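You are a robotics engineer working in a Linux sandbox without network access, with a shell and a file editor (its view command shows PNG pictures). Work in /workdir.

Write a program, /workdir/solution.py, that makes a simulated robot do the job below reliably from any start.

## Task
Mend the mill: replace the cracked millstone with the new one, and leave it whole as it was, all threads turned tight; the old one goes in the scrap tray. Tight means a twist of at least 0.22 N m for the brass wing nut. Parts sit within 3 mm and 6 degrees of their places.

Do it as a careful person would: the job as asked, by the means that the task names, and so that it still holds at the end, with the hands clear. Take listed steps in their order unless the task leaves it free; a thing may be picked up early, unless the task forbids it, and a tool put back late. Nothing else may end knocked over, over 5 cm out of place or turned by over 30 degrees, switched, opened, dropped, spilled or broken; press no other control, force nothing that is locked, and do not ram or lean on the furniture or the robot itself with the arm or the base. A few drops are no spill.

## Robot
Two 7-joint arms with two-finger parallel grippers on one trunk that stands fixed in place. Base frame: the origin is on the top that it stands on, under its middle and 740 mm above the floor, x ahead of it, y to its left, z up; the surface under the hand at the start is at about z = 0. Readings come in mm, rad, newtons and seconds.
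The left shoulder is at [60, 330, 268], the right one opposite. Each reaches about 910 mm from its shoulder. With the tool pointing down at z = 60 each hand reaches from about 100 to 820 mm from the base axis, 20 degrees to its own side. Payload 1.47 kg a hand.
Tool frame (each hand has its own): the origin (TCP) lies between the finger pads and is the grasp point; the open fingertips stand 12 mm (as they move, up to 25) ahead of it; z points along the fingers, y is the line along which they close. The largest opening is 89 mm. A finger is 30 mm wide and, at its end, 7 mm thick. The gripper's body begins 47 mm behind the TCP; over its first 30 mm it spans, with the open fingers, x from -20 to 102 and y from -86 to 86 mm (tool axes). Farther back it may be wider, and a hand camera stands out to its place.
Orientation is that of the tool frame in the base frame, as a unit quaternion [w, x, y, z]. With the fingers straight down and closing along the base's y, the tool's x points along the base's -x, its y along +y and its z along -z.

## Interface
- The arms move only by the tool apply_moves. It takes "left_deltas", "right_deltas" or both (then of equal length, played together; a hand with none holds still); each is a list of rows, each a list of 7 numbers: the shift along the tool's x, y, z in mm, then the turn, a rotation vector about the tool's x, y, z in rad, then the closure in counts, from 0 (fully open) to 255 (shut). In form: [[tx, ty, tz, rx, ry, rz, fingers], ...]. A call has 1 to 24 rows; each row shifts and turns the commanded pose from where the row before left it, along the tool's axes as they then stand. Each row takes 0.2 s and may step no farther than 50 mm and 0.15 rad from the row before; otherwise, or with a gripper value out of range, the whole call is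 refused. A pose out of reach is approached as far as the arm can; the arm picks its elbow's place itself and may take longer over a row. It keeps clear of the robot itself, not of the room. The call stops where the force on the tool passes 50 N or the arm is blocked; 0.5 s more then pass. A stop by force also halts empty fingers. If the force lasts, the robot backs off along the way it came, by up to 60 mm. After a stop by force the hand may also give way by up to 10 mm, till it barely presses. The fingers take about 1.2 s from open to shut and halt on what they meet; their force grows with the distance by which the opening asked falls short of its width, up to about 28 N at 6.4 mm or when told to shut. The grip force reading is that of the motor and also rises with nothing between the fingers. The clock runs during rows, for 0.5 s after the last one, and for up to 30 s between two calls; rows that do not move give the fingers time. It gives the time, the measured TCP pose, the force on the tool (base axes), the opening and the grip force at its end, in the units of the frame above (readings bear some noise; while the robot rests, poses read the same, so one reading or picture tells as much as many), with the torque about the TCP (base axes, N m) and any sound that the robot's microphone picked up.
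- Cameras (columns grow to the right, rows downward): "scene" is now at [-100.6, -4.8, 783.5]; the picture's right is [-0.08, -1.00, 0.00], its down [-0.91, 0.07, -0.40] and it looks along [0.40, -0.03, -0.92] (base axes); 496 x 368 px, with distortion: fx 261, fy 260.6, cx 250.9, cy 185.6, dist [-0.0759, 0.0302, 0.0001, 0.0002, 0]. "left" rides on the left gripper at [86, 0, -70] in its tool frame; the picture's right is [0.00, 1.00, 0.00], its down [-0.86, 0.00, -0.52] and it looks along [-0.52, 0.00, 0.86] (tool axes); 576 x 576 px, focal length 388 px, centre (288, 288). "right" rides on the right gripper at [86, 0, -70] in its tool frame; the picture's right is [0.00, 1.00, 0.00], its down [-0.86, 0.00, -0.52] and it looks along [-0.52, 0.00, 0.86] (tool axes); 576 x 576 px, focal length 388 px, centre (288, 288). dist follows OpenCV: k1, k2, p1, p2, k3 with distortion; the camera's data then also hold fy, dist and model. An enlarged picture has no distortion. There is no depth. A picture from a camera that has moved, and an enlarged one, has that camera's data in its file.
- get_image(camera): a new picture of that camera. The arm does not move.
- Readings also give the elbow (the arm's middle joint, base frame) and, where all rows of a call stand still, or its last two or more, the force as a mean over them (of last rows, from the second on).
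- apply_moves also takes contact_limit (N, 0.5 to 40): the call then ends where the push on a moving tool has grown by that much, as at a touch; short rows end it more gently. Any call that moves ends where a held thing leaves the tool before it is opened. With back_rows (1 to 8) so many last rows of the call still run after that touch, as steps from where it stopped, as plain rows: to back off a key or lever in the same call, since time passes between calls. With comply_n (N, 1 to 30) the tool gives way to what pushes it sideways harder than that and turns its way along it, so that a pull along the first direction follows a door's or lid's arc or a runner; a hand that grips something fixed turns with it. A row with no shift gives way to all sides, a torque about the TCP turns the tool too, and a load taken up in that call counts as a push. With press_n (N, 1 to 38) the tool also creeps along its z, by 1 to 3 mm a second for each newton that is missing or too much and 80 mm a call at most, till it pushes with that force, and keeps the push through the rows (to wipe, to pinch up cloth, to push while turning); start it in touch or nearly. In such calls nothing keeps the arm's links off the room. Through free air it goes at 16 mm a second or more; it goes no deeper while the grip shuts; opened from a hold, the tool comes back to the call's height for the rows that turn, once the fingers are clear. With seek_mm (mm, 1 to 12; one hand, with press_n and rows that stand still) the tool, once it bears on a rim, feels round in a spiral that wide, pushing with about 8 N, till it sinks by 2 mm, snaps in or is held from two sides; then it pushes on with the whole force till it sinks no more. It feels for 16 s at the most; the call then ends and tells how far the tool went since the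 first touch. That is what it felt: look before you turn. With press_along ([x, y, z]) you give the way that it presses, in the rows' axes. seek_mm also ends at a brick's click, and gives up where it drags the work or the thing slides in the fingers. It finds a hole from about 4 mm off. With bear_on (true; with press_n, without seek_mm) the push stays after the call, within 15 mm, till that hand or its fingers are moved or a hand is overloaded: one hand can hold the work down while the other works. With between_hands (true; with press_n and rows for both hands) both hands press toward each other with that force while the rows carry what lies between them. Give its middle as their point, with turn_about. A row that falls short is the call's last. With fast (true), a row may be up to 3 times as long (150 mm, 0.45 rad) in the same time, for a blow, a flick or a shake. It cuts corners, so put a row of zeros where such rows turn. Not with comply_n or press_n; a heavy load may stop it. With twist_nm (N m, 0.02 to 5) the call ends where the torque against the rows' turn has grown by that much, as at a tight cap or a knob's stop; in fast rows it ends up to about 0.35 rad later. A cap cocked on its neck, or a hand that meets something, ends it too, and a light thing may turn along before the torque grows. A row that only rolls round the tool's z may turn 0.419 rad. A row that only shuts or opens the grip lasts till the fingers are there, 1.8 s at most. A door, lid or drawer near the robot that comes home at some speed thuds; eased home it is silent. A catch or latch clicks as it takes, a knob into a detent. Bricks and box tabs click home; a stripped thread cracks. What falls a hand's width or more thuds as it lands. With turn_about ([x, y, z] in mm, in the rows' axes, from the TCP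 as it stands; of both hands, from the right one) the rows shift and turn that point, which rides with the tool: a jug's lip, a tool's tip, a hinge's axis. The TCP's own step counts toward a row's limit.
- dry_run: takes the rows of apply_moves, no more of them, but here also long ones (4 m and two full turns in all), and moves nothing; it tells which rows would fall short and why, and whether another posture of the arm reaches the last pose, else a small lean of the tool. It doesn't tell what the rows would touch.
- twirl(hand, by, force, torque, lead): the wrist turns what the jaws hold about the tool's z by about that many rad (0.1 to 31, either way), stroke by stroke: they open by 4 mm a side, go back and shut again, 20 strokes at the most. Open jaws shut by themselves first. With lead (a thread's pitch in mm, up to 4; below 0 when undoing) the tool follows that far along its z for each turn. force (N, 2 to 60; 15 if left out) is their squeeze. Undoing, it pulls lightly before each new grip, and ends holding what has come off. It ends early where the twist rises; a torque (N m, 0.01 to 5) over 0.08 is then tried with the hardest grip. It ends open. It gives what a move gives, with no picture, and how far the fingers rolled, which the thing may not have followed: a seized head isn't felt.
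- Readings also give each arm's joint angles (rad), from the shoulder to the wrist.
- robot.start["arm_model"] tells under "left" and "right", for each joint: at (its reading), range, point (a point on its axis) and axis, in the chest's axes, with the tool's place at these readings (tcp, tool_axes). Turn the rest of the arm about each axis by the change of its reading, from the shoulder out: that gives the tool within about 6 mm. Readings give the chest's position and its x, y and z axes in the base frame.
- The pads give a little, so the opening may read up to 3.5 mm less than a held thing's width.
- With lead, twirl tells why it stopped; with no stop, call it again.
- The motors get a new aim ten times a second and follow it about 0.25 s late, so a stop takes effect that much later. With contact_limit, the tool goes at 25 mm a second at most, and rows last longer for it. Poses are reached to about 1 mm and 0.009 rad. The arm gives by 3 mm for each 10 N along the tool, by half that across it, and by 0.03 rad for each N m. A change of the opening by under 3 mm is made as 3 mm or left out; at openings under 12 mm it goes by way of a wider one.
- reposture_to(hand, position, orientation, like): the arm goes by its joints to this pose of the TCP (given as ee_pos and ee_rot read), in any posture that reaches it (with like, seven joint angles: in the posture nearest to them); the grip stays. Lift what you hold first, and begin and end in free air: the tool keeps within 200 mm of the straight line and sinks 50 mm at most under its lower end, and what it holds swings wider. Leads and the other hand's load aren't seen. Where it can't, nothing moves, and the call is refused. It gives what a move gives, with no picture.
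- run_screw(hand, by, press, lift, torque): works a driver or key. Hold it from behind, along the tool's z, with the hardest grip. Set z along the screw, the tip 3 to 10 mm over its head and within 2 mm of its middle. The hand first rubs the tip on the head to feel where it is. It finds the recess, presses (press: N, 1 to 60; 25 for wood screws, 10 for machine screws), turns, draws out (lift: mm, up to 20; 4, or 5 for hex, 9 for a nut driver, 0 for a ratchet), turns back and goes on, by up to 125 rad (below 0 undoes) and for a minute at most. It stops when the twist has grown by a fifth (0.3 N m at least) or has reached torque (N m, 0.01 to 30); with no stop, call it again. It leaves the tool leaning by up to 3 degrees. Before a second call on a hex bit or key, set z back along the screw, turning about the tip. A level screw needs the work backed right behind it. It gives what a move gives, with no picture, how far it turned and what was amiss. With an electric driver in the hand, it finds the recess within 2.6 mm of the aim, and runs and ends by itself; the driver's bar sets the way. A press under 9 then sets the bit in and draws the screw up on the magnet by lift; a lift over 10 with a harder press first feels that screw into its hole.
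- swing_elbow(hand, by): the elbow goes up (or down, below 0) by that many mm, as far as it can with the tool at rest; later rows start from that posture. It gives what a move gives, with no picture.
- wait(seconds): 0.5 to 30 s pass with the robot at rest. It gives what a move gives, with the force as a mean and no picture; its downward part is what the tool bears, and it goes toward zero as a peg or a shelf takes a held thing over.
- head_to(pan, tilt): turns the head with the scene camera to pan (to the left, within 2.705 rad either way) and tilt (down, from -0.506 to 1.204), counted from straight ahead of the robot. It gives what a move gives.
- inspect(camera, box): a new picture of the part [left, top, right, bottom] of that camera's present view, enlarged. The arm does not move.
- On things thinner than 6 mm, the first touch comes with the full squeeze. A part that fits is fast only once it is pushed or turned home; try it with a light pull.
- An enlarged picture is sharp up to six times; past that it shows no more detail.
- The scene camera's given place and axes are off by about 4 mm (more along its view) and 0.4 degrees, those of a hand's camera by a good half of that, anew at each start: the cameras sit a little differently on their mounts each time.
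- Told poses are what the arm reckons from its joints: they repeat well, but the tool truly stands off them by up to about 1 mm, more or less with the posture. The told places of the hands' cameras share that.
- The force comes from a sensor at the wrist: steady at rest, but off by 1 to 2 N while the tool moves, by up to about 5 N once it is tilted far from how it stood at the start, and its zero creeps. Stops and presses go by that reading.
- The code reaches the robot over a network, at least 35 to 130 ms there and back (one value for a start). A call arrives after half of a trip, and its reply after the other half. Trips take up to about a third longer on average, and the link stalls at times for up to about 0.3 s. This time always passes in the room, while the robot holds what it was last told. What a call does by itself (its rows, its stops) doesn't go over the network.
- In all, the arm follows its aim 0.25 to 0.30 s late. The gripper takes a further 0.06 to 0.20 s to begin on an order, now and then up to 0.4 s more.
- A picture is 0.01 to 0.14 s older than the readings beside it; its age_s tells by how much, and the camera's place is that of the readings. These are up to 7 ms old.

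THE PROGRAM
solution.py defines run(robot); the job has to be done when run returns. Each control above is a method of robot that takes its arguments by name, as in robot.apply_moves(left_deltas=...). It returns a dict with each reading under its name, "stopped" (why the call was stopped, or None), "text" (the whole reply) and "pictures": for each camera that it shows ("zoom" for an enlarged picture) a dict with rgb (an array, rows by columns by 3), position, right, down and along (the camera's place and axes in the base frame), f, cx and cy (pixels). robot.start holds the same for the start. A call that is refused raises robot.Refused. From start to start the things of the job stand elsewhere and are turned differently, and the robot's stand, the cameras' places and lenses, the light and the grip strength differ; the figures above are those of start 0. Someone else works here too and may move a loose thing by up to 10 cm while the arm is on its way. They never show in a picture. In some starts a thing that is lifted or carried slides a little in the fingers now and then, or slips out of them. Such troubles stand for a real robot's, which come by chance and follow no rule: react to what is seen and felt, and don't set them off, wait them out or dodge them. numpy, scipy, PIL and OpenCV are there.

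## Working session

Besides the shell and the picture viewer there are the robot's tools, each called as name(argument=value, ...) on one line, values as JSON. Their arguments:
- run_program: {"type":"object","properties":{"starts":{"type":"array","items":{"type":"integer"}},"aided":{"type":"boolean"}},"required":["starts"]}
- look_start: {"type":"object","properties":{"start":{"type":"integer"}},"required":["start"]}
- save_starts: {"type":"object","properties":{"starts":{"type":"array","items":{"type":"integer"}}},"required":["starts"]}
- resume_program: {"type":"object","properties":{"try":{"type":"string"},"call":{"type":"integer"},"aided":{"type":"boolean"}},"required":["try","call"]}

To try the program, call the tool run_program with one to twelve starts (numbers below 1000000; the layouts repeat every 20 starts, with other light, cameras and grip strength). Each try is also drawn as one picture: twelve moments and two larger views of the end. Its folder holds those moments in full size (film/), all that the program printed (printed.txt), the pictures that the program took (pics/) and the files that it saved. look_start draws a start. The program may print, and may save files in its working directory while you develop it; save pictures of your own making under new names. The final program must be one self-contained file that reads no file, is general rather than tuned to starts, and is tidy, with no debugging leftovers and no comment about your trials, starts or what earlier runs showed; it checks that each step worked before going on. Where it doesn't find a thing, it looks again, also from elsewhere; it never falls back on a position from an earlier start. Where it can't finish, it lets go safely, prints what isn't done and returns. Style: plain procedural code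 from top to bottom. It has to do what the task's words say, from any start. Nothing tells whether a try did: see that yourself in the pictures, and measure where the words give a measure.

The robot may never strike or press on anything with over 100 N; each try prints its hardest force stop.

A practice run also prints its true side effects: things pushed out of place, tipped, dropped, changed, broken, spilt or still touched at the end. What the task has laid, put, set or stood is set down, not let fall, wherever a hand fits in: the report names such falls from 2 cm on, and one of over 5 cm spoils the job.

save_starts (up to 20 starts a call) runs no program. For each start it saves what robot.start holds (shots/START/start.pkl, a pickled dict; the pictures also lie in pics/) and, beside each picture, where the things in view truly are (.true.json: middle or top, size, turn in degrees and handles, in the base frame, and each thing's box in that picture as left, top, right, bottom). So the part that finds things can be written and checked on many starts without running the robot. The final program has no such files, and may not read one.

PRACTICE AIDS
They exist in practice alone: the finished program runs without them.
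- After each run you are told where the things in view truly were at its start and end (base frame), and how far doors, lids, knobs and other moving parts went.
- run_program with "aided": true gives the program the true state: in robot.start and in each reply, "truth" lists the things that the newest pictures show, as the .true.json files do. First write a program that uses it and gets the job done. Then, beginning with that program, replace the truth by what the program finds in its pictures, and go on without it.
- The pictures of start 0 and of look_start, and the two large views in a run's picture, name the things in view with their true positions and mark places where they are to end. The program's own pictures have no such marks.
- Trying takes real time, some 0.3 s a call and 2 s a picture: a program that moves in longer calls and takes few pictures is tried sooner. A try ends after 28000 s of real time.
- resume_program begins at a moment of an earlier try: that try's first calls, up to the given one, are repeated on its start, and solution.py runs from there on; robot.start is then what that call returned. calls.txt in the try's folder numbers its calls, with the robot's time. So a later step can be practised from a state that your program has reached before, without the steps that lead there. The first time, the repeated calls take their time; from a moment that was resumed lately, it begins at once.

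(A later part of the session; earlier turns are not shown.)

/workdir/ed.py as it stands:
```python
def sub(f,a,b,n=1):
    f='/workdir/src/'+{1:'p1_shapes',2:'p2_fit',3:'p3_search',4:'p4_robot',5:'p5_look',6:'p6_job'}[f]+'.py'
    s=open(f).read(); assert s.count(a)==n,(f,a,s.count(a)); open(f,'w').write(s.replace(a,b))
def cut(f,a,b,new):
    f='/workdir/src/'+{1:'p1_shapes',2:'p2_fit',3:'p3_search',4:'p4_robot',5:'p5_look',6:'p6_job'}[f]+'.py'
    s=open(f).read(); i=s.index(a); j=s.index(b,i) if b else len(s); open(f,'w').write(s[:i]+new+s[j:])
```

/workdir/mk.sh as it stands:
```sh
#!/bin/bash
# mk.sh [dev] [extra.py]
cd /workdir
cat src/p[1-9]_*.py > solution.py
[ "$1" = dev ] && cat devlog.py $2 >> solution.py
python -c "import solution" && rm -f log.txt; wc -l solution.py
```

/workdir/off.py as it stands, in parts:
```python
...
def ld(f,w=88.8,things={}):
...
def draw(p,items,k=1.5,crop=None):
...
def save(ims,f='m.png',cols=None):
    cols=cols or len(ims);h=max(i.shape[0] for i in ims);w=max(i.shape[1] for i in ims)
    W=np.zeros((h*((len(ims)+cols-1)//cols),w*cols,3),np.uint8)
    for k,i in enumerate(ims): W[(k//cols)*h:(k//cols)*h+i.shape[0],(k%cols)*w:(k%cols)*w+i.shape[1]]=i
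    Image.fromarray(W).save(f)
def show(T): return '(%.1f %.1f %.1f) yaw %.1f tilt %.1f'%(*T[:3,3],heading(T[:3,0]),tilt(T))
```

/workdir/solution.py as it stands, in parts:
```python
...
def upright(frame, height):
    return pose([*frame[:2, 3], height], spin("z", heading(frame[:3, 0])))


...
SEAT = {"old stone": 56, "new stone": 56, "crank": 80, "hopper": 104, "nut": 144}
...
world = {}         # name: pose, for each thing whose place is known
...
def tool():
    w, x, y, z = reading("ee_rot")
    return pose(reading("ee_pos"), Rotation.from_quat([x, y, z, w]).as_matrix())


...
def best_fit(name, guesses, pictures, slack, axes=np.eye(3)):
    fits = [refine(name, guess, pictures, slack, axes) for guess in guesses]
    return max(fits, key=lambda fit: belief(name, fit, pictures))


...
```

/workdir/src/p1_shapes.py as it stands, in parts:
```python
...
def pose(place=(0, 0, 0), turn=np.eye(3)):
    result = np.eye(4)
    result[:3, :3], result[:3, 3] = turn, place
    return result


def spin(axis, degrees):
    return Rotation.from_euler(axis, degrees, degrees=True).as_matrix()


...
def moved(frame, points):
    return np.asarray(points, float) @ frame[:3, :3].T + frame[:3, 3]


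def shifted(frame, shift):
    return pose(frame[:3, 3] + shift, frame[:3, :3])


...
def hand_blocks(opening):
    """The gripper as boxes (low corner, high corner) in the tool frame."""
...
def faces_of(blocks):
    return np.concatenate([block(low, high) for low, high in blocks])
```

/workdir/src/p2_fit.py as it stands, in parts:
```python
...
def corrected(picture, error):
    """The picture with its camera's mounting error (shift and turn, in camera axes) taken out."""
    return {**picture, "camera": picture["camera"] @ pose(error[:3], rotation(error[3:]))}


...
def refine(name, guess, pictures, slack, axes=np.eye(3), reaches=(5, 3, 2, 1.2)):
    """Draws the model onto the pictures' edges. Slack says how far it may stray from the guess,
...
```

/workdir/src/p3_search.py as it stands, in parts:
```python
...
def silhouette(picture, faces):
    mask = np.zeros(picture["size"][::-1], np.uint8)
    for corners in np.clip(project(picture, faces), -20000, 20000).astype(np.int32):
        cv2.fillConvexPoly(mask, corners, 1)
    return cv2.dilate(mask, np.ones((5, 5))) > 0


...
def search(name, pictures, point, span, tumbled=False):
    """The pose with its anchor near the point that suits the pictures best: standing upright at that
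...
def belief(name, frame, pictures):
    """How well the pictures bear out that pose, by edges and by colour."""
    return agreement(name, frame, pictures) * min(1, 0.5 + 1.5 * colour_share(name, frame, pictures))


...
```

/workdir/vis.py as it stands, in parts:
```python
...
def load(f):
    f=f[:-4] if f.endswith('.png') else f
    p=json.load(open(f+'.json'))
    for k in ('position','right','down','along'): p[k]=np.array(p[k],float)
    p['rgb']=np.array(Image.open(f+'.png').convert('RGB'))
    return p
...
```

View /workdir/m.png

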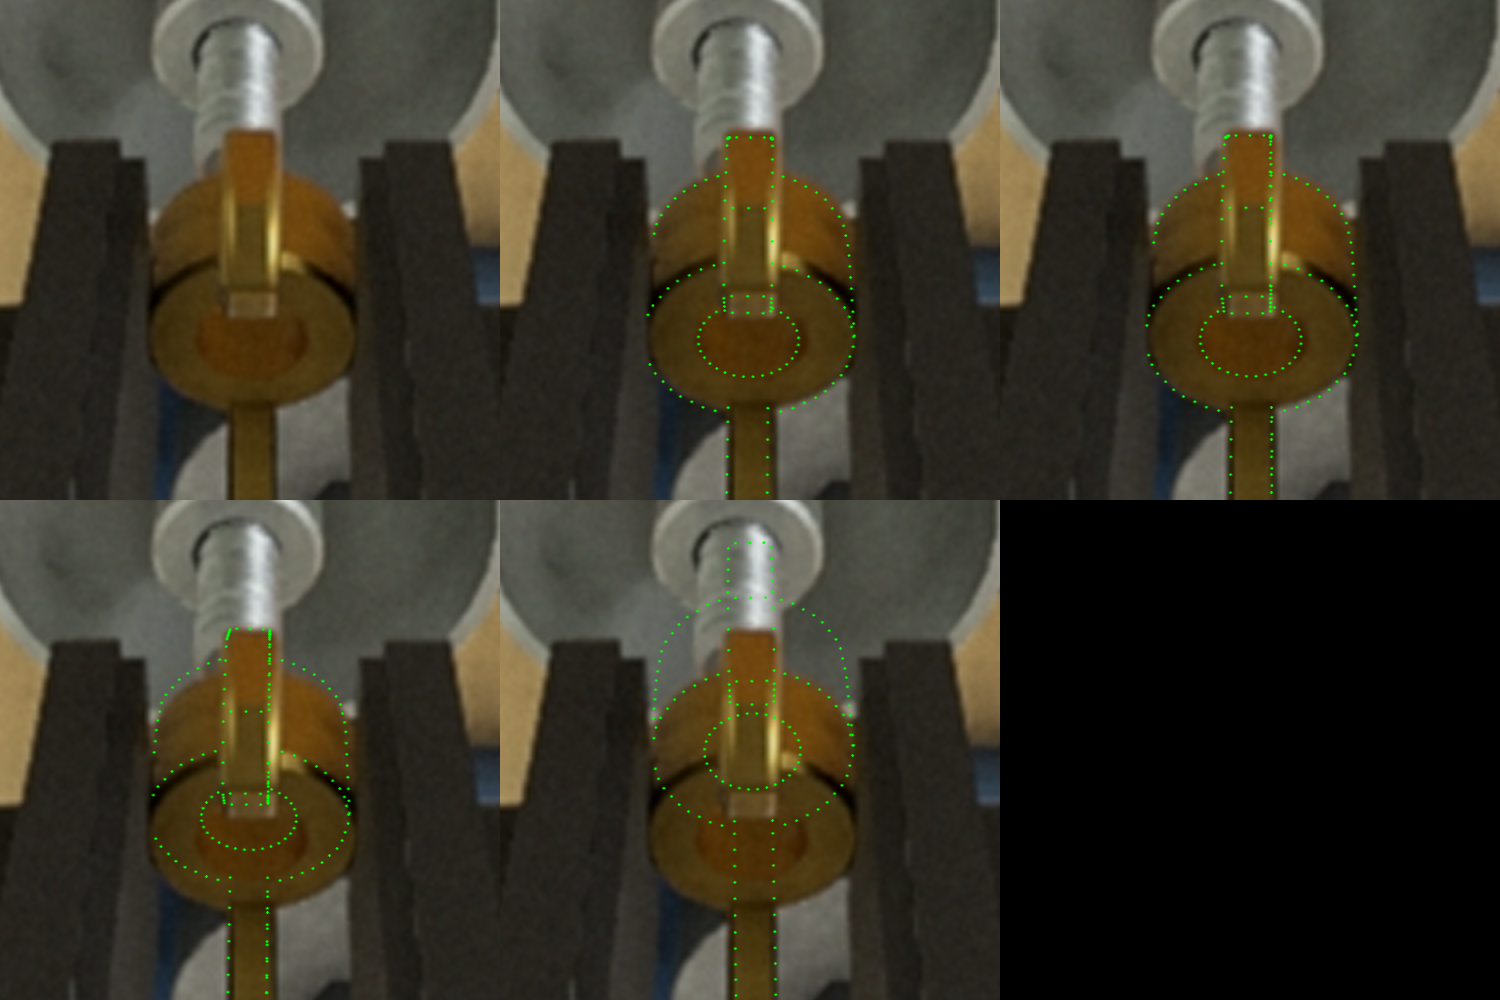

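```bash
cd /workdir && cat > t29.py <<'E'
from off import *
import re,sys
d='runs/057_start88';n0,n=218,222
C=[l.split() for l in open(d+'/calls.txt') if l[0].isdigit()]
F=[f for f in sorted(glob.glob(d+'/pics/*_left.png')+glob.glob(d+'/pics/*_right.png')) if '/000_' not in f]
_,st,W,ls,H=pickle.load(open(d+'/snap_%03d.pkl'%n0,'rb'))
k=sum(1 for c in C if int(c[0])<=n and c[3]=='get_image')
print(st['camera error'])
T=pose([278.4,58.9,201.5],spin('ZY',[-268.5,180]));W['nut']=T@H['nut']
p=ld(F[k-1],16.6,W);p['cover']['hand']=moved(T,faces_of(hand_blocks(16.6)));p['clear']=~silhouette(p,p['cover']['hand'])
p=corrected(p,st['camera error']['left'])
print(show(W['nut']))
ims=[draw(p,{'nut':W['nut']},4,(W['nut'][:3,3],250))]
for reaches in ((5,3,2,1.2),(3,2,1.2),(2,2,1.2),(5,3,2,1.2,2,1.2)):
  for sag in (0,5,10):
    f=refine('nut',shifted(W['nut'],[0,0,-sag]),[p],[2,.5,2,5,5,12],T[:3,:3],reaches)
    print(reaches,sag,show(f),'%.2f'%belief('nut',f,[p]))
    if sag==0: ims.append(draw(p,{'nut':f},4,(W['nut'][:3,3],250)))
save(ims[:3],cols=3)
E
python t29.py; grep -h -B1 "load nut" runs/0[2-5]*/log.txt | grep "conv nut" | sed -E 's/.* a ([0-9.]+) k.*(err \[[^]]*\]).*/\1 \2/;t;s/.* a ([0-9.]+) k.*/\1/' | sort -n | head -12; grep -h -B1 "load nut" runs/0[2-5]*/log.txt | grep -c "conv nut"
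```

```text
{'left': array([ 0.12, -0.13, -2.72, -0.  ,  0.  , -0.01])}
(278.8 59.0 173.4) yaw 1.4 tilt 0.5
(5, 3, 2, 1.2) 0 (277.6 58.4 172.6) yaw 2.0 tilt 1.4 0.68
(5, 3, 2, 1.2) 5 (278.8 60.5 166.8) yaw -4.5 tilt 4.3 0.46
(5, 3, 2, 1.2) 10 (278.6 57.6 163.7) yaw 1.7 tilt 3.2 0.46
(3, 2, 1.2) 0 (278.0 57.3 173.2) yaw -2.4 tilt 3.7 0.50
(3, 2, 1.2) 5 (278.7 59.6 167.5) yaw -4.8 tilt 4.9 0.46
(3, 2, 1.2) 10 (278.5 57.4 164.0) yaw 1.7 tilt 3.4 0.45
(2, 2, 1.2) 0 (278.0 56.9 173.5) yaw -2.5 tilt 4.8 0.49
(2, 2, 1.2) 5 (278.6 57.5 169.0) yaw -4.9 tilt 5.0 0.45
(2, 2, 1.2) 10 (278.4 58.9 162.5) yaw -3.6 tilt 2.6 0.38
(5, 3, 2, 1.2, 2, 1.2) 0 (277.6 58.4 172.7) yaw 2.4 tilt 1.1 0.70
(5, 3, 2, 1.2, 2, 1.2) 5 (278.8 60.0 167.2) yaw -4.7 tilt 4.8 0.45
(5, 3, 2, 1.2, 2, 1.2) 10 (278.6 57.8 163.3) yaw 1.7 tilt 3.2 0.46
0.33 err [ -1.7  -2.  -12. ]
0.46 err [ 1.3  3.  -6.6]
0.53 err [ 0.6  0.3 -0.2]
0.54 err [ 0.1  0.4 -0.7]
0.66 err [ 0.4 -1.1 -0.4]
0.67 err [ 0.5 -1.8 -0.1]
0.68 err [-0.2  0.5 -1.4]
0.68 err [-1.1 -0.3 -1.4]
0.68 err [-1.5 -0.9 -0.8]
0.68 err [-1.9 -2.3 -0.2]
0.69 err [ 0.2 -2.3 -1.9]
0.69 err [ 0.3 -2.5 -0.8]
91
```

View /workdir/m.png

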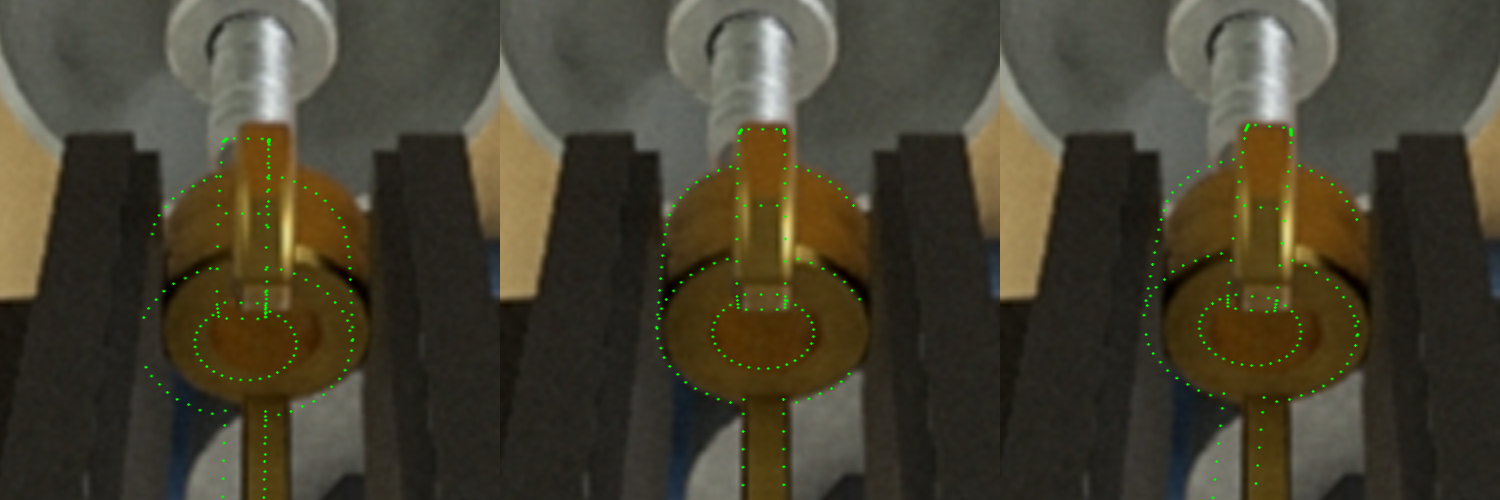

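```bash
cd /workdir && cat > t30.py <<'E'
from off import *
import re,sys
from multiprocessing import Pool
def job(a):
    d,i,name=a
    L=open(d+'/log.txt').read().split('\n')
    n=int(re.search(r'#(\d+)',L[i])[1])
    n0=[int(re.search(r'#(\d+)',l)[1]) for l in L[:i] if 'TAKEN' in l][-1]
    m=[re.search(r'tool \((\S+) (\S+) (\S+)\) yaw (\S+) wr \S+ w (\S+)',l) for l in L[:i] if '   at ' in l][-1]
    x,y,z,yw,w=map(float,m.groups())
    C=[l.split() for l in open(d+'/calls.txt') if l[0].isdigit()]
    F=[f for f in sorted(glob.glob(d+'/pics/*_left.png')+glob.glob(d+'/pics/*_right.png')) if '/000_' not in f]
    _,st,W,ls,H=pickle.load(open(d+'/snap_%03d.pkl'%n0,'rb'))
    if st['makeshift']: return None
    k=sum(1 for c in C if int(c[0])<=n and c[3]=='get_image')
    p=ld(F[k-1],w,W);T=pose([x,y,z],p['tool'][:3,:3]);W[name]=T@H[name]
    p=ld(F[k-1],w,W);p['cover']['hand']=moved(T,faces_of(hand_blocks(w)));p['clear']=~silhouette(p,p['cover']['hand'])
    p=corrected(p,st['camera error'][st['hand']])
    rng=np.random.default_rng(n);out=[]
    sl=[2,.5,2,5,5,12] if name=='nut' else [2,.5,2,1,3,2]
    for t in range(8):
        G=shifted(W[name],rng.normal(0,0.7,3))
        fits={(s,a):refine(name,shifted(G,a*T[:3,1]-[0,0,s]),[p],sl,T[:3,:3]) for s in (0,5,10) for a in (-1,0,1)}
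        b={k:belief(name,f,[p]) for k,f in fits.items()}
        k0=max([k for k in b if k[1]==0],key=b.get);k1=max(b,key=b.get)
        out.append((b[k0],b[k1],*fits[k0][:3,3],*fits[k1][:3,3]))
    out=np.array(out);med=np.median(out[:,5:],0)
    return name,d[5:],n,out[:,0].min(),out[:,1].min(),norm(out[:,2:4]-med[:2],axis=1).max(),norm(out[:,5:7]-med[:2],axis=1).max()
J=[]
for d in sorted(glob.glob('runs/048_*')+glob.glob('runs/057_*')):
    L=open(d+'/log.txt').read().split('\n')
    for i,l in enumerate(L):
        for name in ('nut','hopper','crank','new stone'):
            if 'load '+name in l and 'mill (' in L[i-2]: J.append((d,i,name))
t=time.time()
with Pool(4) as P: R=[r for r in P.map(job,J) if r]
for name in ('nut','hopper','crank','new stone'):
    A=np.array([r[3:] for r in R if r[0]==name])
    print(name,len(A),'min belief old',np.sort(A[:,0])[:5],'new',np.sort(A[:,1])[:5],'\n   worst xy old',np.sort(A[:,2])[::-1][:6],'new',np.sort(A[:,3])[::-1][:6])
print(time.time()-t)
E
OMP_NUM_THREADS=1 timeout 550 python t30.py
```

```text
nut 17 min belief old [0.44 0.45 0.56 0.56 0.67] new [0.53 0.69 0.69 0.69 0.7 ] 
   worst xy old [4.47 3.44 2.71 2.11 1.61 1.13] new [1.46 1.13 0.95 0.91 0.81 0.77]
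hopper 17 min belief old [0.63 0.63 0.63 0.65 0.65] new [0.63 0.64 0.66 0.66 0.66] 
   worst xy old [0.55 0.47 0.44 0.44 0.43 0.41] new [0.55 0.41 0.4  0.37 0.36 0.34]
crank 16 min belief old [0.65 0.66 0.67 0.67 0.67] new [0.65 0.66 0.67 0.67 0.67] 
   worst xy old [0.11 0.1  0.09 0.08 0.07 0.06] new [0.1  0.09 0.07 0.05 0.05 0.05]
new stone 16 min belief old [0.61 0.61 0.62 0.64 0.65] new [0.61 0.62 0.62 0.64 0.65] 
   worst xy old [0.12 0.11 0.1  0.1  0.09 0.09] new [0.12 0.11 0.1  0.08 0.08 0.06]
63.96489405632019
```

```bash
cd /workdir && python - <<'E'
from ed import sub
sub(5,'''        guesses = [pose([*world["mill"][:2, 3], height], guess[:3, :3]) for height in (guess[2, 3], SEAT[name])]
        fit = best_fit(name, guesses, [picture], [0.7, 0.7, 1.5, 0.5, 0.5, 5])
''','''        centred = pose([*world["mill"][:2, 3], guess[2, 3]], guess[:3, :3])
        fit = best_fit(name, [centred, upright(centred, SEAT[name])], [picture], [0.7, 0.7, 1.5, 0.5, 0.5, 5])
''')
sub(5,'''    guesses = [shifted(world[name], [0, 0, -sag]) for sag in (0, 5, 10)]
''','''    guesses = [shifted(world[name], aside * tool()[:3, 1] - [0, 0, sag]) for sag in (0, 5, 10) for aside in (-1, 0, 1)]
''')
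E
./mk.sh; diff solution.py final_v2.py; awk 'length>120' solution.py; python -m pyflakes solution.py 2>&1 | head; grep -n "open(\|pickle\|truth\|/workdir" solution.py; cp solution.py final_v3.py
```

```text
1485 solution.py
171d170
< CRANK_SET = 3    # the crank is left turned by this much on the boss, about half way through its play
907,908c906
<         centred = pose([*world["mill"][:2, 3], guess[2, 3]], guess[:3, :3])
<         fit = best_fit(name, [centred, upright(centred, SEAT[name])], [picture], [0.7, 0.7, 1.5, 0.5, 0.5, 5])
---
>         fit = best_fit(name, [guess, upright(guess, SEAT[name])], [picture], [2, 2, 1, 0.5, 0.5, 5])
928c926
<     guesses = [shifted(world[name], aside * tool()[:3, 1] - [0, 0, sag]) for sag in (0, 5, 10) for aside in (-1, 0, 1)]
---
>     guesses = [shifted(world[name], [0, 0, -sag]) for sag in (0, 5, 10)]
1050c1048
<     state["places"]["new stone"] = world["old stone"] @ pose(turn=spin("z", -CRANK_SET / 2))
---
>     state["places"]["new stone"] = world["old stone"].copy()
1349,1350d1346
<             if name == "crank":
<                 roll(CRANK_SET)
python3.13: No module named pyflakes
```

run_program(starts=[120,121,122,123,124,125,127,128,129,131,133,135])

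```text
start 120: the program ran to its end; ended at 556 s after 337 calls; force stops 0; side effects: none; picture: runs/058_start120/film.png
truly, at the start (base frame, mm): new millstone middle [130.0, -194.0, 24.0], turned 179.0 degrees; mill crank middle [280.0, 55.0, 109.0], turned -90.0 degrees; mill hopper middle [280.0, 60.0, 124.0], turned -90.0 degrees; brass wing nut middle [280.0, 60.0, 155.0], turned -90.0 degrees; cracked millstone middle [280.0, 60.0, 80.0], turned -90.0 degrees; scrap tray top [250.0, 270.0, 4.0], turned -90.0 degrees; corn mill leaflet middle [500.0, -77.0, 133.0], turned -101.0 degrees; scrap tray middle [250.0, 270.0, 11.0], turned -90.0 degrees; canning jar middle [650.0, 460.0, 84.0], turned -76.0 degrees
truly, at the end (base frame, mm): new millstone middle [279.0, 60.0, 80.0], turned -151.0 degrees; mill crank middle [280.0, 55.0, 109.0], turned -87.0 degrees; mill hopper middle [280.0, 60.0, 124.0], turned -90.0 degrees; brass wing nut middle [280.0, 60.0, 155.0], turned -119.0 degrees; cracked millstone middle [251.0, 270.0, 28.0], turned -90.0 degrees; scrap tray top [250.0, 270.0, 4.0], turned -90.0 degrees; canning jar middle [470.0, 660.0, 63.0], turned -104.0 degrees; canning jar middle [650.0, 460.0, 84.0], turned -76.0 degrees; corn mill leaflet middle [500.0, -77.0, 133.0], turned -101.0 degrees; canning jar middle [610.0, 580.0, 63.0], turned -90.0 degrees
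The mill is mended and the cracked stone is in the scrap tray.

start 121: the program ran to its end; ended at 621 s after 368 calls; force stops 0; side effects: none; picture: runs/058_start121/film.png
truly, at the start (base frame, mm): new millstone middle [217.0, -197.0, 24.0], turned -64.0 degrees; mill crank middle [330.0, 5.0, 109.0], turned -90.0 degrees; mill hopper middle [330.0, 10.0, 124.0], turned -90.0 degrees; brass wing nut middle [330.0, 10.0, 155.0], turned -90.0 degrees; cracked millstone middle [330.0, 10.0, 80.0], turned -90.0 degrees; scrap tray top [300.0, 220.0, 4.0], turned -90.0 degrees; corn mill leaflet middle [560.0, -304.0, 133.0], turned -82.0 degrees; scrap tray middle [300.0, 220.0, 11.0], turned -90.0 degrees
truly, at the end (base frame, mm): new millstone middle [329.0, 10.0, 80.0], turned 28.0 degrees; mill crank middle [329.0, 4.0, 109.0], turned -89.0 degrees; mill hopper middle [330.0, 10.0, 124.0], turned -90.0 degrees; brass wing nut middle [330.0, 10.0, 155.0], turned -116.0 degrees; cracked millstone middle [301.0, 220.0, 28.0], turned -90.0 degrees; scrap tray top [300.0, 220.0, 4.0], turned -90.0 degrees; corn mill leaflet middle [560.0, -304.0, 133.0], turned -82.0 degrees; canning jar middle [520.0, 610.0, 63.0], turned -104.0 degrees
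Trying again: the new stone slipped out of the fingers.
Trying again: the crank slipped out of the fingers.
The mill is mended and the cracked stone is in the scrap tray.

start 122: the program ran to its end; ended at 559 s after 326 calls; force stops 0; side effects: none; picture: runs/058_start122/film.png
truly, at the start (base frame, mm): new millstone middle [331.0, -303.0, 24.0], turned -38.0 degrees; mill crank middle [330.0, -45.0, 109.0], turned -90.0 degrees; mill hopper middle [330.0, -40.0, 124.0], turned -90.0 degrees; brass wing nut middle [330.0, -40.0, 155.0], turned -90.0 degrees; cracked millstone middle [330.0, -40.0, 80.0], turned -90.0 degrees; scrap tray top [300.0, 170.0, 4.0], turned -90.0 degrees; corn mill leaflet middle [577.0, -253.0, 133.0], turned -100.0 degrees; scrap tray middle [300.0, 170.0, 11.0], turned -90.0 degrees
truly, at the end (base frame, mm): new millstone middle [330.0, -40.0, 80.0], turned -32.0 degrees; mill crank middle [330.0, -45.0, 109.0], turned -89.0 degrees; mill hopper middle [330.0, -39.0, 124.0], turned -90.0 degrees; brass wing nut middle [330.0, -40.0, 155.0], turned 61.0 degrees; cracked millstone middle [300.0, 170.0, 28.0], turned -90.0 degrees; scrap tray top [300.0, 170.0, 4.0], turned -90.0 degrees; corn mill leaflet middle [577.0, -253.0, 133.0], turned -100.0 degrees; canning jar middle [520.0, 560.0, 63.0], turned -104.0 degrees
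The mill is mended and the cracked stone is in the scrap tray.

start 123: the program ran to its end; ended at 688 s after 378 calls; force stops 0; side effects: none; picture: runs/058_start123/film.png
truly, at the start (base frame, mm): new millstone middle [435.0, -110.0, 24.0], turned -159.0 degrees; mill crank middle [330.0, 55.0, 109.0], turned -90.0 degrees; mill hopper middle [330.0, 60.0, 124.0], turned -90.0 degrees; brass wing nut middle [330.0, 60.0, 155.0], turned -90.0 degrees; cracked millstone middle [330.0, 60.0, 80.0], turned -90.0 degrees; scrap tray top [300.0, 270.0, 4.0], turned -90.0 degrees; scrap tray middle [300.0, 270.0, 11.0], turned -90.0 degrees
truly, at the end (base frame, mm): new millstone middle [330.0, 60.0, 80.0], turned -31.0 degrees; mill crank middle [330.0, 54.0, 109.0], turned -88.0 degrees; mill hopper middle [330.0, 61.0, 124.0], turned -91.0 degrees; brass wing nut middle [330.0, 60.0, 155.0], turned 68.0 degrees; cracked millstone middle [302.0, 271.0, 28.0], turned -89.0 degrees; scrap tray top [300.0, 270.0, 4.0], turned -90.0 degrees; canning jar middle [520.0, 660.0, 63.0], turned -104.0 degrees; corn mill leaflet middle [637.0, -221.0, 133.0], turned -91.0 degrees
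Trying again: the new stone slipped out of the fingers.
Trying again: the crank slipped out of the fingers.
The mill is mended and the cracked stone is in the scrap tray.

start 124: the program ran to its end; ended at 600 s after 338 calls; force stops 0; side effects: none; picture: runs/058_start124/film.png
truly, at the start (base frame, mm): new millstone middle [120.0, -153.0, 24.0], turned 51.0 degrees; mill crank middle [330.0, 55.0, 109.0], turned -90.0 degrees; mill hopper middle [330.0, 60.0, 124.0], turned -90.0 degrees; brass wing nut middle [330.0, 60.0, 155.0], turned -90.0 degrees; cracked millstone middle [330.0, 60.0, 80.0], turned -90.0 degrees; scrap tray top [300.0, 270.0, 4.0], turned -90.0 degrees; scrap tray middle [300.0, 270.0, 11.0], turned -90.0 degrees; corn mill leaflet middle [629.0, -147.0, 133.0], turned -90.0 degrees
truly, at the end (base frame, mm): new millstone middle [330.0, 60.0, 80.0], turned -31.0 degrees; mill crank middle [331.0, 55.0, 109.0], turned -89.0 degrees; mill hopper middle [330.0, 59.0, 124.0], turned -91.0 degrees; brass wing nut middle [330.0, 60.0, 155.0], turned -116.0 degrees; cracked millstone middle [299.0, 269.0, 28.0], turned -90.0 degrees; scrap tray top [300.0, 270.0, 4.0], turned -90.0 degrees; canning jar middle [520.0, 660.0, 63.0], turned -104.0 degrees
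Trying again: the hopper does not go down onto its seat.
The mill is mended and the cracked stone is in the scrap tray.

start 125: the program ran to its end; ended at 560 s after 346 calls; force stops 0; side effects: none; picture: runs/058_start125/film.png
truly, at the start (base frame, mm): new millstone middle [296.0, -345.0, 24.0], turned -82.0 degrees; mill crank middle [330.0, -95.0, 109.0], turned -90.0 degrees; mill hopper middle [330.0, -90.0, 124.0], turned -90.0 degrees; brass wing nut middle [330.0, -90.0, 155.0], turned -90.0 degrees; cracked millstone middle [330.0, -90.0, 80.0], turned -90.0 degrees; scrap tray top [300.0, 120.0, 4.0], turned -90.0 degrees; scrap tray middle [300.0, 120.0, 11.0], turned -90.0 degrees
truly, at the end (base frame, mm): new millstone middle [330.0, -90.0, 80.0], turned -92.0 degrees; mill crank middle [331.0, -96.0, 109.0], turned -89.0 degrees; mill hopper middle [330.0, -90.0, 124.0], turned -90.0 degrees; brass wing nut middle [330.0, -90.0, 155.0], turned 61.0 degrees; cracked millstone middle [299.0, 120.0, 28.0], turned -90.0 degrees; scrap tray top [300.0, 120.0, 4.0], turned -90.0 degrees; corn mill leaflet middle [562.0, -402.0, 133.0], turned -100.0 degrees; canning jar middle [520.0, 510.0, 63.0], turned -104.0 degrees
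Trying again: the nut slipped out of the fingers.
The mill is mended and the cracked stone is in the scrap tray.

start 127: the program ran to its end; ended at 522 s after 321 calls; force stops 0; side effects: none; picture: runs/058_start127/film.png
truly, at the start (base frame, mm): new millstone middle [345.0, -196.0, 24.0], turned 8.0 degrees; mill crank middle [330.0, 5.0, 109.0], turned -90.0 degrees; mill hopper middle [330.0, 10.0, 124.0], turned -90.0 degrees; brass wing nut middle [330.0, 10.0, 155.0], turned -90.0 degrees; cracked millstone middle [330.0, 10.0, 80.0], turned -90.0 degrees; scrap tray top [300.0, 220.0, 4.0], turned -90.0 degrees; scrap tray middle [300.0, 220.0, 11.0], turned -90.0 degrees; corn mill leaflet middle [610.0, -275.0, 133.0], turned -105.0 degrees
truly, at the end (base frame, mm): new millstone middle [330.0, 10.0, 80.0], turned 28.0 degrees; mill crank middle [330.0, 5.0, 109.0], turned -88.0 degrees; mill hopper middle [330.0, 10.0, 124.0], turned -89.0 degrees; brass wing nut middle [330.0, 10.0, 155.0], turned -120.0 degrees; cracked millstone middle [299.0, 217.0, 28.0], turned -90.0 degrees; scrap tray top [300.0, 220.0, 4.0], turned -90.0 degrees; corn mill leaflet middle [610.0, -275.0, 133.0], turned -105.0 degrees; canning jar middle [520.0, 610.0, 63.0], turned -104.0 degrees
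The mill is mended and the cracked stone is in the scrap tray.

start 128: the program ran to its end; ended at 543 s after 324 calls; force stops 0; side effects: none; picture: runs/058_start128/film.png
truly, at the start (base frame, mm): new millstone middle [217.0, -140.0, 24.0], turned -99.0 degrees; mill crank middle [280.0, 55.0, 109.0], turned -90.0 degrees; mill hopper middle [280.0, 60.0, 124.0], turned -90.0 degrees; brass wing nut middle [280.0, 60.0, 155.0], turned -90.0 degrees; cracked millstone middle [280.0, 60.0, 80.0], turned -90.0 degrees; scrap tray top [250.0, 270.0, 4.0], turned -90.0 degrees; corn mill leaflet middle [524.0, -51.0, 133.0], turned -79.0 degrees; scrap tray middle [250.0, 270.0, 11.0], turned -90.0 degrees
truly, at the end (base frame, mm): new millstone middle [279.0, 60.0, 80.0], turned -92.0 degrees; mill crank middle [280.0, 55.0, 109.0], turned -89.0 degrees; mill hopper middle [280.0, 60.0, 124.0], turned -89.0 degrees; brass wing nut middle [280.0, 60.0, 155.0], turned -120.0 degrees; cracked millstone middle [251.0, 270.0, 28.0], turned -89.0 degrees; scrap tray top [250.0, 270.0, 4.0], turned -90.0 degrees; canning jar middle [470.0, 660.0, 63.0], turned -104.0 degrees; canning jar middle [650.0, 460.0, 84.0], turned -76.0 degrees; canning jar middle [610.0, 580.0, 63.0], turned -90.0 degrees
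The mill is mended and the cracked stone is in the scrap tray.

start 129: the program ran to its end; ended at 618 s after 377 calls; force stops 0; side effects: none; picture: runs/058_start129/film.png
truly, at the start (base frame, mm): new millstone middle [81.0, -127.0, 24.0], turned -10.0 degrees; mill crank middle [330.0, 5.0, 109.0], turned -90.0 degrees; mill hopper middle [330.0, 10.0, 124.0], turned -90.0 degrees; brass wing nut middle [330.0, 10.0, 155.0], turned -90.0 degrees; cracked millstone middle [330.0, 10.0, 80.0], turned -90.0 degrees; scrap tray top [300.0, 220.0, 4.0], turned -90.0 degrees; scrap tray middle [300.0, 220.0, 11.0], turned -90.0 degrees; corn mill leaflet middle [644.0, -275.0, 133.0], turned -92.0 degrees
truly, at the end (base frame, mm): new millstone middle [330.0, 10.0, 80.0], turned 28.0 degrees; mill crank middle [330.0, 5.0, 109.0], turned -89.0 degrees; mill hopper middle [330.0, 10.0, 124.0], turned -90.0 degrees; brass wing nut middle [330.0, 10.0, 155.0], turned -116.0 degrees; cracked millstone middle [300.0, 220.0, 28.0], turned -90.0 degrees; scrap tray top [300.0, 220.0, 4.0], turned -90.0 degrees; canning jar middle [520.0, 610.0, 63.0], turned -104.0 degrees; corn mill leaflet middle [644.0, -275.0, 133.0], turned -92.0 degrees
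Trying again: the hopper slipped out of the fingers.
Trying again: the old stone slipped out of the fingers.
The mill is mended and the cracked stone is in the scrap tray.

start 131: the program ran to its end; ended at 531 s after 317 calls; force stops 0; side effects: none; picture: runs/058_start131/film.png
truly, at the start (base frame, mm): new millstone middle [391.0, -77.0, 24.0], turned 70.0 degrees; mill crank middle [280.0, 105.0, 109.0], turned -90.0 degrees; mill hopper middle [280.0, 110.0, 124.0], turned -90.0 degrees; brass wing nut middle [280.0, 110.0, 155.0], turned -90.0 degrees; cracked millstone middle [280.0, 110.0, 80.0], turned -90.0 degrees; scrap tray top [250.0, 320.0, 4.0], turned -90.0 degrees; corn mill leaflet middle [617.0, -26.0, 133.0], turned -90.0 degrees; canning jar middle [650.0, 510.0, 84.0], turned -76.0 degrees; canning jar middle [610.0, 630.0, 63.0], turned -90.0 degrees; canning jar middle [470.0, 710.0, 63.0], turned -104.0 degrees
truly, at the end (base frame, mm): new millstone middle [280.0, 110.0, 80.0], turned 89.0 degrees; mill crank middle [281.0, 105.0, 109.0], turned -88.0 degrees; mill hopper middle [280.0, 110.0, 124.0], turned -90.0 degrees; brass wing nut middle [280.0, 110.0, 155.0], turned -116.0 degrees; cracked millstone middle [251.0, 320.0, 28.0], turned -90.0 degrees; scrap tray top [250.0, 320.0, 4.0], turned -90.0 degrees; canning jar middle [470.0, 710.0, 63.0], turned -104.0 degrees; canning jar middle [650.0, 510.0, 84.0], turned -76.0 degrees; canning jar middle [610.0, 630.0, 63.0], turned -90.0 degrees
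The mill is mended and the cracked stone is in the scrap tray.

start 133: the program ran to its end; ended at 710 s after 439 calls; force stops 0; side effects: none; picture: runs/058_start133/film.png
truly, at the start (base frame, mm): new millstone middle [190.0, -270.0, 24.0], turned -7.0 degrees; mill crank middle [330.0, -45.0, 109.0], turned -90.0 degrees; mill hopper middle [330.0, -40.0, 124.0], turned -90.0 degrees; brass wing nut middle [330.0, -40.0, 155.0], turned -90.0 degrees; cracked millstone middle [330.0, -40.0, 80.0], turned -90.0 degrees; scrap tray top [300.0, 170.0, 4.0], turned -90.0 degrees; corn mill leaflet middle [536.0, -301.0, 133.0], turned -103.0 degrees
truly, at the end (base frame, mm): new millstone middle [330.0, -40.0, 80.0], turned -92.0 degrees; mill crank middle [331.0, -45.0, 109.0], turned -89.0 degrees; mill hopper middle [330.0, -40.0, 124.0], turned -89.0 degrees; brass wing nut middle [330.0, -40.0, 155.0], turned 60.0 degrees; cracked millstone middle [302.0, 171.0, 28.0], turned -90.0 degrees; scrap tray top [300.0, 170.0, 4.0], turned -90.0 degrees; corn mill leaflet middle [536.0, -301.0, 133.0], turned -103.0 degrees; canning jar middle [520.0, 560.0, 63.0], turned -104.0 degrees
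Trying again: the old stone slipped out of the fingers.
Trying again: the hand did not get where it was sent.
Trying again: the hand did not get where it was sent.
Trying again: the hand did not get where it was sent.
The mill is mended and the cracked stone is in the scrap tray.

start 135: the program ran to its end; ended at 514 s after 320 calls; force stops 0; side effects: none; picture: runs/058_start135/film.png
truly, at the start (base frame, mm): new millstone middle [210.0, -203.0, 24.0], turned 88.0 degrees; mill crank middle [230.0, -45.0, 109.0], turned -90.0 degrees; mill hopper middle [230.0, -40.0, 124.0], turned -90.0 degrees; brass wing nut middle [230.0, -40.0, 155.0], turned -90.0 degrees; cracked millstone middle [230.0, -40.0, 80.0], turned -90.0 degrees; scrap tray top [200.0, 170.0, 4.0], turned -90.0 degrees; corn mill leaflet middle [506.0, -194.0, 133.0], turned -107.0 degrees
truly, at the end (base frame, mm): new millstone middle [230.0, -40.0, 80.0], turned 88.0 degrees; mill crank middle [230.0, -46.0, 109.0], turned -90.0 degrees; mill hopper middle [230.0, -40.0, 124.0], turned -91.0 degrees; brass wing nut middle [230.0, -40.0, 155.0], turned -117.0 degrees; cracked millstone middle [200.0, 170.0, 28.0], turned -90.0 degrees; scrap tray top [200.0, 170.0, 4.0], turned -90.0 degrees; canning jar middle [600.0, 360.0, 84.0], turned -76.0 degrees; canning jar middle [420.0, 560.0, 63.0], turned -104.0 degrees; canning jar middle [560.0, 480.0, 63.0], turned -90.0 degrees; corn mill leaflet middle [506.0, -194.0, 133.0], turned -107.0 degrees; canning jar middle [540.0, -640.0, 63.0], turned -104.0 degrees
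The mill is mended and the cracked stone is in the scrap tray.
```

```bash
cd /workdir; ls runs/058_start133; cat runs/058_start133/printed.txt; head -5 runs/058_start133/calls.txt; grep -n -i "stop\|short\|block" runs/058_start133/calls.txt | head -30; tail -32 runs/058_start133/calls.txt | cut -c1-220
```

```text
calls.txt
film
film.png
pics
printed.txt
solution.py
Trying again: the old stone slipped out of the fingers.
Trying again: the hand did not get where it was sent.
Trying again: the hand did not get where it was sent.
Trying again: the hand did not get where it was sent.
The mill is mended and the cracked stone is in the scrap tray.
1 1.1 s head_to
2 1.2 s inspect
3 1.4 s inspect
4 1.9 s dry_run
5 7.5 s apply_moves
408 665.3 s apply_moves
409 667.2 s apply_moves
410 670.5 s apply_moves
411 672.5 s apply_moves
412 674.8 s apply_moves
413 675.9 s apply_moves
414 677.7 s apply_moves
415 680.8 s apply_moves
416 681.6 s apply_moves
417 682.7 s wait
418 683.6 s apply_moves
419 684.7 s wait
420 685.5 s apply_moves
421 686.8 s wait
422 687.6 s apply_moves
423 688.7 s wait
424 689.6 s apply_moves
425 690.7 s wait
426 692.4 s apply_moves
427 694.0 s apply_moves
428 694.1 s get_image
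429 694.3 s dry_run
430 695.8 s apply_moves
431 695.9 s get_image
432 696.1 s dry_run
433 701.5 s apply_moves
434 701.6 s get_image
435 702.1 s dry_run
436 705.5 s apply_moves
437 705.6 s get_image
438 706.1 s dry_run
439 710.0 s apply_moves
```

View /workdir/runs/058_start133/film.png

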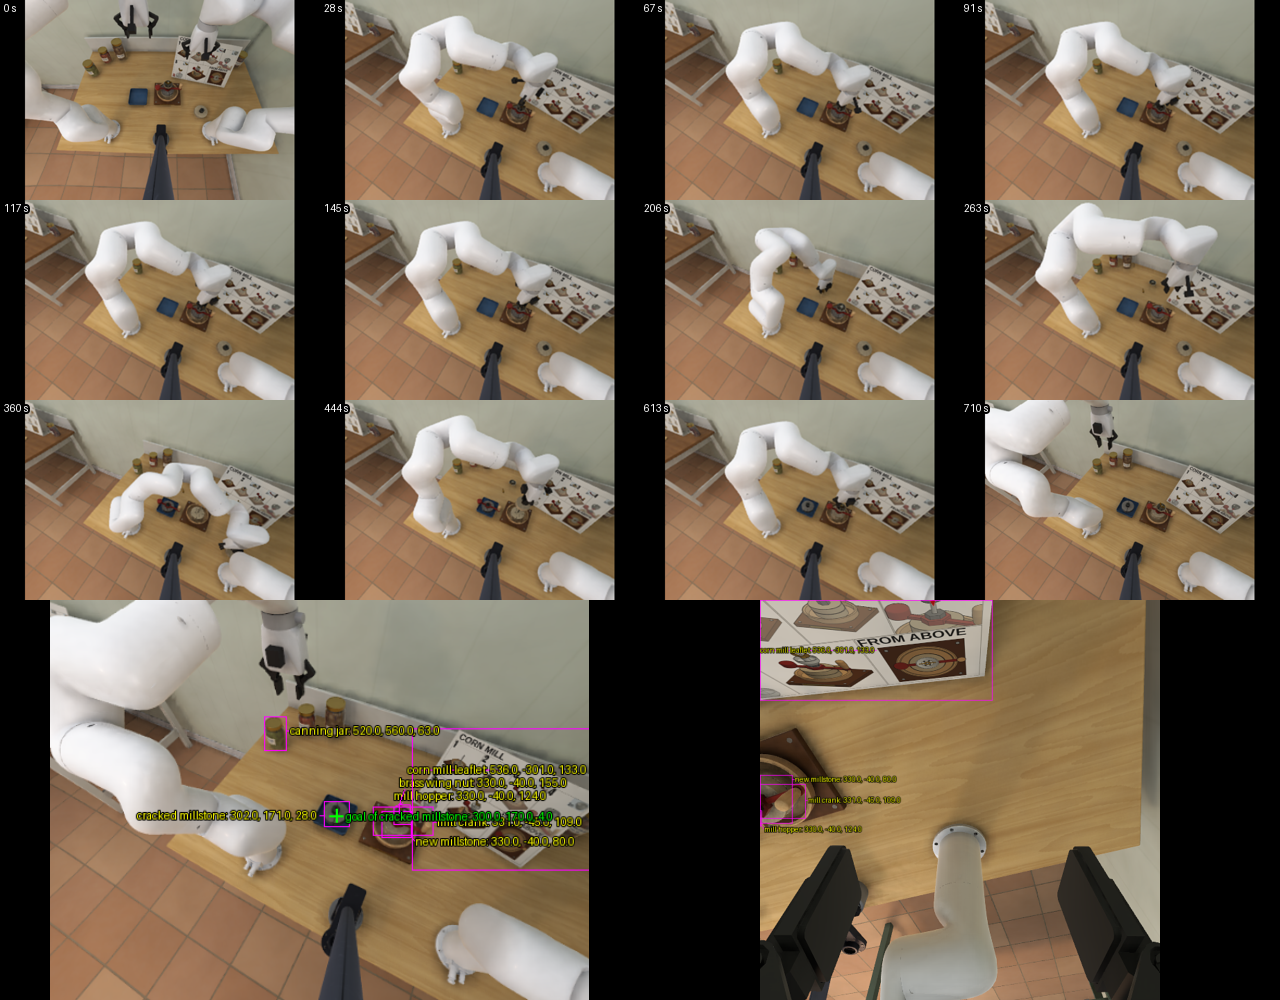

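```bash
cd /workdir && awk '$2>240 && $2<470 {printf "%s:%s:%s  ", $1,$2,substr($4,1,5)} END {print ""}' runs/058_start133/calls.txt | fold -w 200; ls runs/058_start133/film; python - <<'E'
import json,glob,numpy as np
for f in sorted(glob.glob('runs/058_start133/pics/*.json')):
    j=json.load(open(f))
    print(f.split('/')[-1][:-5],np.round(j['position']),np.round(j['along'],2),end=' | ')
E
```

```text
135:241.5:apply  136:241.6:get_i  137:242.3:dry_r  138:246.7:apply  139:247.0:get_i  140:248.3:apply  141:250.8:apply  142:250.9:get_i  143:251.8:apply  144:253.5:apply  145:255.3:apply  146:256.9:app
ly  147:258.9:apply  148:259.1:dry_r  149:263.1:apply  150:263.3:get_i  151:263.4:dry_r  152:266.3:apply  153:266.4:get_i  154:266.6:dry_r  155:270.9:apply  156:271.0:get_i  157:271.2:dry_r  158:275.4
:apply  159:275.5:get_i  160:301.4:dry_r  161:306.9:apply  162:308.9:apply  163:309.0:get_i  164:309.2:dry_r  165:311.5:apply  166:311.6:get_i  167:311.7:dry_r  168:315.8:apply  169:315.9:get_i  170:3
16.1:dry_r  171:320.1:apply  172:320.2:get_i  173:322.9:dry_r  174:325.8:apply  175:325.9:get_i  176:327.2:apply  177:329.7:apply  178:329.8:get_i  179:330.7:apply  180:332.4:apply  181:335.6:apply  1
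82:336.3:dry_r  183:340.8:apply  184:340.9:get_i  185:342.4:apply  186:345.1:apply  187:346.6:apply  188:348.2:apply  189:348.4:get_i  190:349.4:dry_r  191:355.0:apply  192:356.0:apply  193:356.1:get_
i  194:357.7:apply  195:360.1:apply  196:360.2:get_i  197:362.1:apply  198:362.2:dry_r  199:367.7:apply  200:370.5:apply  201:370.6:get_i  202:370.9:dry_r  203:373.1:apply  204:373.2:get_i  205:373.4:
dry_r  206:373.5:dry_r  207:373.6:dry_r  208:373.8:dry_r  209:373.9:dry_r  210:374.0:dry_r  211:375.1:apply  212:376.0:apply  213:376.8:apply  214:378.5:apply  215:379.3:apply  216:379.7:dry_r  217:38
1.7:apply  218:381.8:get_i  219:382.0:dry_r  220:382.2:dry_r  221:382.3:dry_r  222:386.7:apply  223:386.9:get_i  224:387.0:dry_r  225:387.2:dry_r  226:387.3:dry_r  227:387.4:dry_r  228:387.6:dry_r  22
9:387.7:dry_r  230:388.8:apply  231:390.0:apply  232:390.8:apply  233:392.3:apply  234:393.1:apply  235:393.3:dry_r  236:395.9:apply  237:396.0:get_i  238:396.2:dry_r  239:398.8:apply  240:398.9:get_i
  241:399.1:dry_r  242:399.2:dry_r  243:399.4:dry_r  244:399.5:dry_r  245:399.6:dry_r  246:399.8:dry_r  247:401.1:apply  248:401.9:apply  249:402.8:apply  250:403.9:apply  251:404.7:apply  252:404.8:d
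ry_r  253:406.9:apply  254:407.0:get_i  255:407.2:dry_r  256:409.6:apply  257:409.7:get_i  258:409.9:dry_r  259:413.9:apply  260:414.0:get_i  261:414.2:dry_r  262:418.3:apply  263:418.4:get_i  264:421
.0:dry_r  265:423.1:apply  266:423.2:get_i  267:425.7:apply  268:428.6:apply  269:428.7:get_i  270:429.8:apply  271:431.4:apply  272:433.1:apply  273:433.5:dry_r  274:439.0:apply  275:441.1:apply  276
:441.2:get_i  277:442.5:apply  278:443.5:apply  279:444.6:apply  280:446.4:apply  281:450.9:apply  282:453.0:apply  283:454.6:apply  284:454.8:get_i  285:455.6:dry_r  286:459.3:apply  287:459.4:get_i 
 288:460.9:apply  289:463.4:apply  290:463.5:get_i  291:464.6:apply  292:466.8:apply  293:468.3:apply  294:468.5:dry_r  
00_0s.png
01_28s.png
02_67s.png
03_91s.png
04_117s.png
05_145s.png
06_206s.png
07_263s.png
08_360s.png
09_444s.png
10_613s.png
11_710s.png
000_left [293. 103. 519.] [ 0.52  0.   -0.86] | 000_right [ 266. -171.  425.] [ 0.52  0.   -0.86] | 000_scene [-98.   1. 785.] [ 0.43  0.01 -0.9 ] | 002_zoom [-96.  -0. 787.] [ 0.45 -0.   -0.89] | 003_zoom [-96.  -0. 787.] [ 0.45 -0.   -0.89] | 013_zoom [-94.  -6. 789.] [ 0.48 -0.04 -0.88] | 014_zoom [-94.  -6. 789.] [ 0.48 -0.04 -0.88] | 015_zoom [-94.  -6. 789.] [ 0.48 -0.04 -0.88] | 016_zoom [-94.  -6. 789.] [ 0.48 -0.04 -0.88] | 017_zoom [-94.  -6. 789.] [ 0.48 -0.04 -0.88] | 020_zoom [-101.  -39.  795.] [ 0.46 -0.31 -0.83] | 022_zoom [-98.  30. 792.] [ 0.47  0.23 -0.85] | 027_left [354.  48. 298.] [-0.12 -0.5  -0.86] | 030_left [417.   9. 358.] [-0.51  0.03 -0.86] | 034_left [ 320. -121.  284.] [ 0.08  0.52 -0.85] | 038_left [247. -30. 338.] [ 0.52 -0.03 -0.86] | 042_left [ 331. -125.  315.] [-0.    0.52 -0.85] | 045_left [ 331. -124.  239.] [-0.01  0.52 -0.85] | 141_left [542. 187. 140.] [-0.32 -0.41 -0.86] | 147_left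 [542. 187. 166.] [-0.32 -0.41 -0.86] | 150_left [ 382. -108.  289.] [-0.31  0.42 -0.85] | 154_left [ 381. -108.  213.] [-0.31  0.42 -0.86] | 161_left [640.  11. 156.] [-0.3   0.42 -0.85] | 166_left [639.  10. 180.] [-0.3   0.42 -0.86] | 170_left [ 375. -113.  266.] [-0.26  0.45 -0.85] | 173_left [ 374. -113.  188.] [-0.26  0.45 -0.85] | 182_left [261. -89. 398.] [ 0.42  0.31 -0.85] | 185_left [283.   8. 239.] [ 0.41  0.31 -0.86] | 188_left [414.   2. 239.] [-0.38  0.35 -0.86] | 191_left [398. 131. 239.] [-0.28 -0.43 -0.86] | 196_left [261. -88. 398.] [ 0.42  0.3  -0.86] | 199_left [267. -70. 267.] [ 0.45  0.25 -0.86] | 202_left [395. -98. 268.] [-0.32  0.41 -0.86] | 206_left [400.  34. 267.] [-0.34 -0.38 -0.86] | 209_left [416. -39. 267.] [-0.51  0.01 -0.86] | 212_left [417. -39. 188.] [-0.52 -0.   -0.85] | 219_left [388. 176. 178.] [-0.52  0.   -0.86] | 224_left [387. 171. 207.] [-0.51  0.   -0.86] | 228_left [ 271. -234.  205.] [-0.48 -0.2  -0.86] | 232_left [ 270. -236.  126.] [-0.48 -0.2  -0.86] | 237_left [ 108. -286.  399.] [ 0.5   0.11 -0.86] | 240_left [ 108. -326.  330.] [ 0.52  0.01 -0.85] | 255_left [ 106. -287.  398.] [ 0.51  0.11 -0.86] | 260_left [ 118. -284.  331.] [ 0.45 -0.25 -0.86] | 274_left [ 106. -286.  399.] [ 0.5   0.11 -0.86] | 277_left [ 108. -328.  330.] [ 0.52  0.02 -0.85] | 292_left [ 106. -286.  398.] [ 0.51  0.11 -0.86] | 295_left [ 113. -328.  330.] [ 0.52  0.02 -0.86] | 298_left [ 216. -408.  348.] [-0.11  0.51 -0.85] | 301_left [ 278. -293.  330.] [-0.48 -0.19 -0.86] | 305_left [ 276. -290.  325.] [-0.47 -0.21 -0.86] | 308_left [ 277. -290.  126.] [-0.47 -0.21 -0.86] | 315_left [ 373. -116.  301.] [-0.25  0.46 -0.85] | 324_left [ 374. -117.  255.] [-0.25  0.46 -0.85] | 327_left [345.  97. 204.] [-0.26  0.45 -0.85] | 330_left [347.  99. 123.]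 [-0.26  0.45 -0.85] | 337_left [ 374. -114.  268.] [-0.25  0.45 -0.86] | 346_left [ 374. -111.  256.] [-0.26  0.44 -0.86] | 349_left [672.  54. 205.] [-0.49  0.17 -0.86] | 353_left [674.  53. 109.] [-0.49  0.16 -0.85] | 360_left [411. -64. 285.] [-0.49  0.16 -0.86] | 368_left [412. -65. 283.] [-0.49  0.16 -0.86] | 372_left [566. 164. 203.] [-0.45 -0.26 -0.85] | 375_left [565. 165.  96.] [-0.44 -0.27 -0.86] | 381_left [ 332. -124.  271.] [-0.01  0.52 -0.86] | 389_left [ 331. -126.  319.] [-0.    0.51 -0.86] | 392_left [ 332. -125.  324.] [-0.    0.52 -0.85] | 396_left [ 331. -125.  248.] [ 0.    0.52 -0.86] | 476_left [261. -90. 310.] [ 0.41  0.3  -0.86] | 479_left [261. -88. 318.] [ 0.42  0.31 -0.85] | 482_left [416. -28. 318.] [-0.52 -0.06 -0.85] | 485_left [375. 125. 268.] [-0.43  0.28 -0.86] | 
```

```bash
cd /workdir && cat > solution.py <<'E'
def run(robot):
    print(robot.start["text"][:1500])
    robot.get_image(camera="scene")
E
```

```text
(no output)
```

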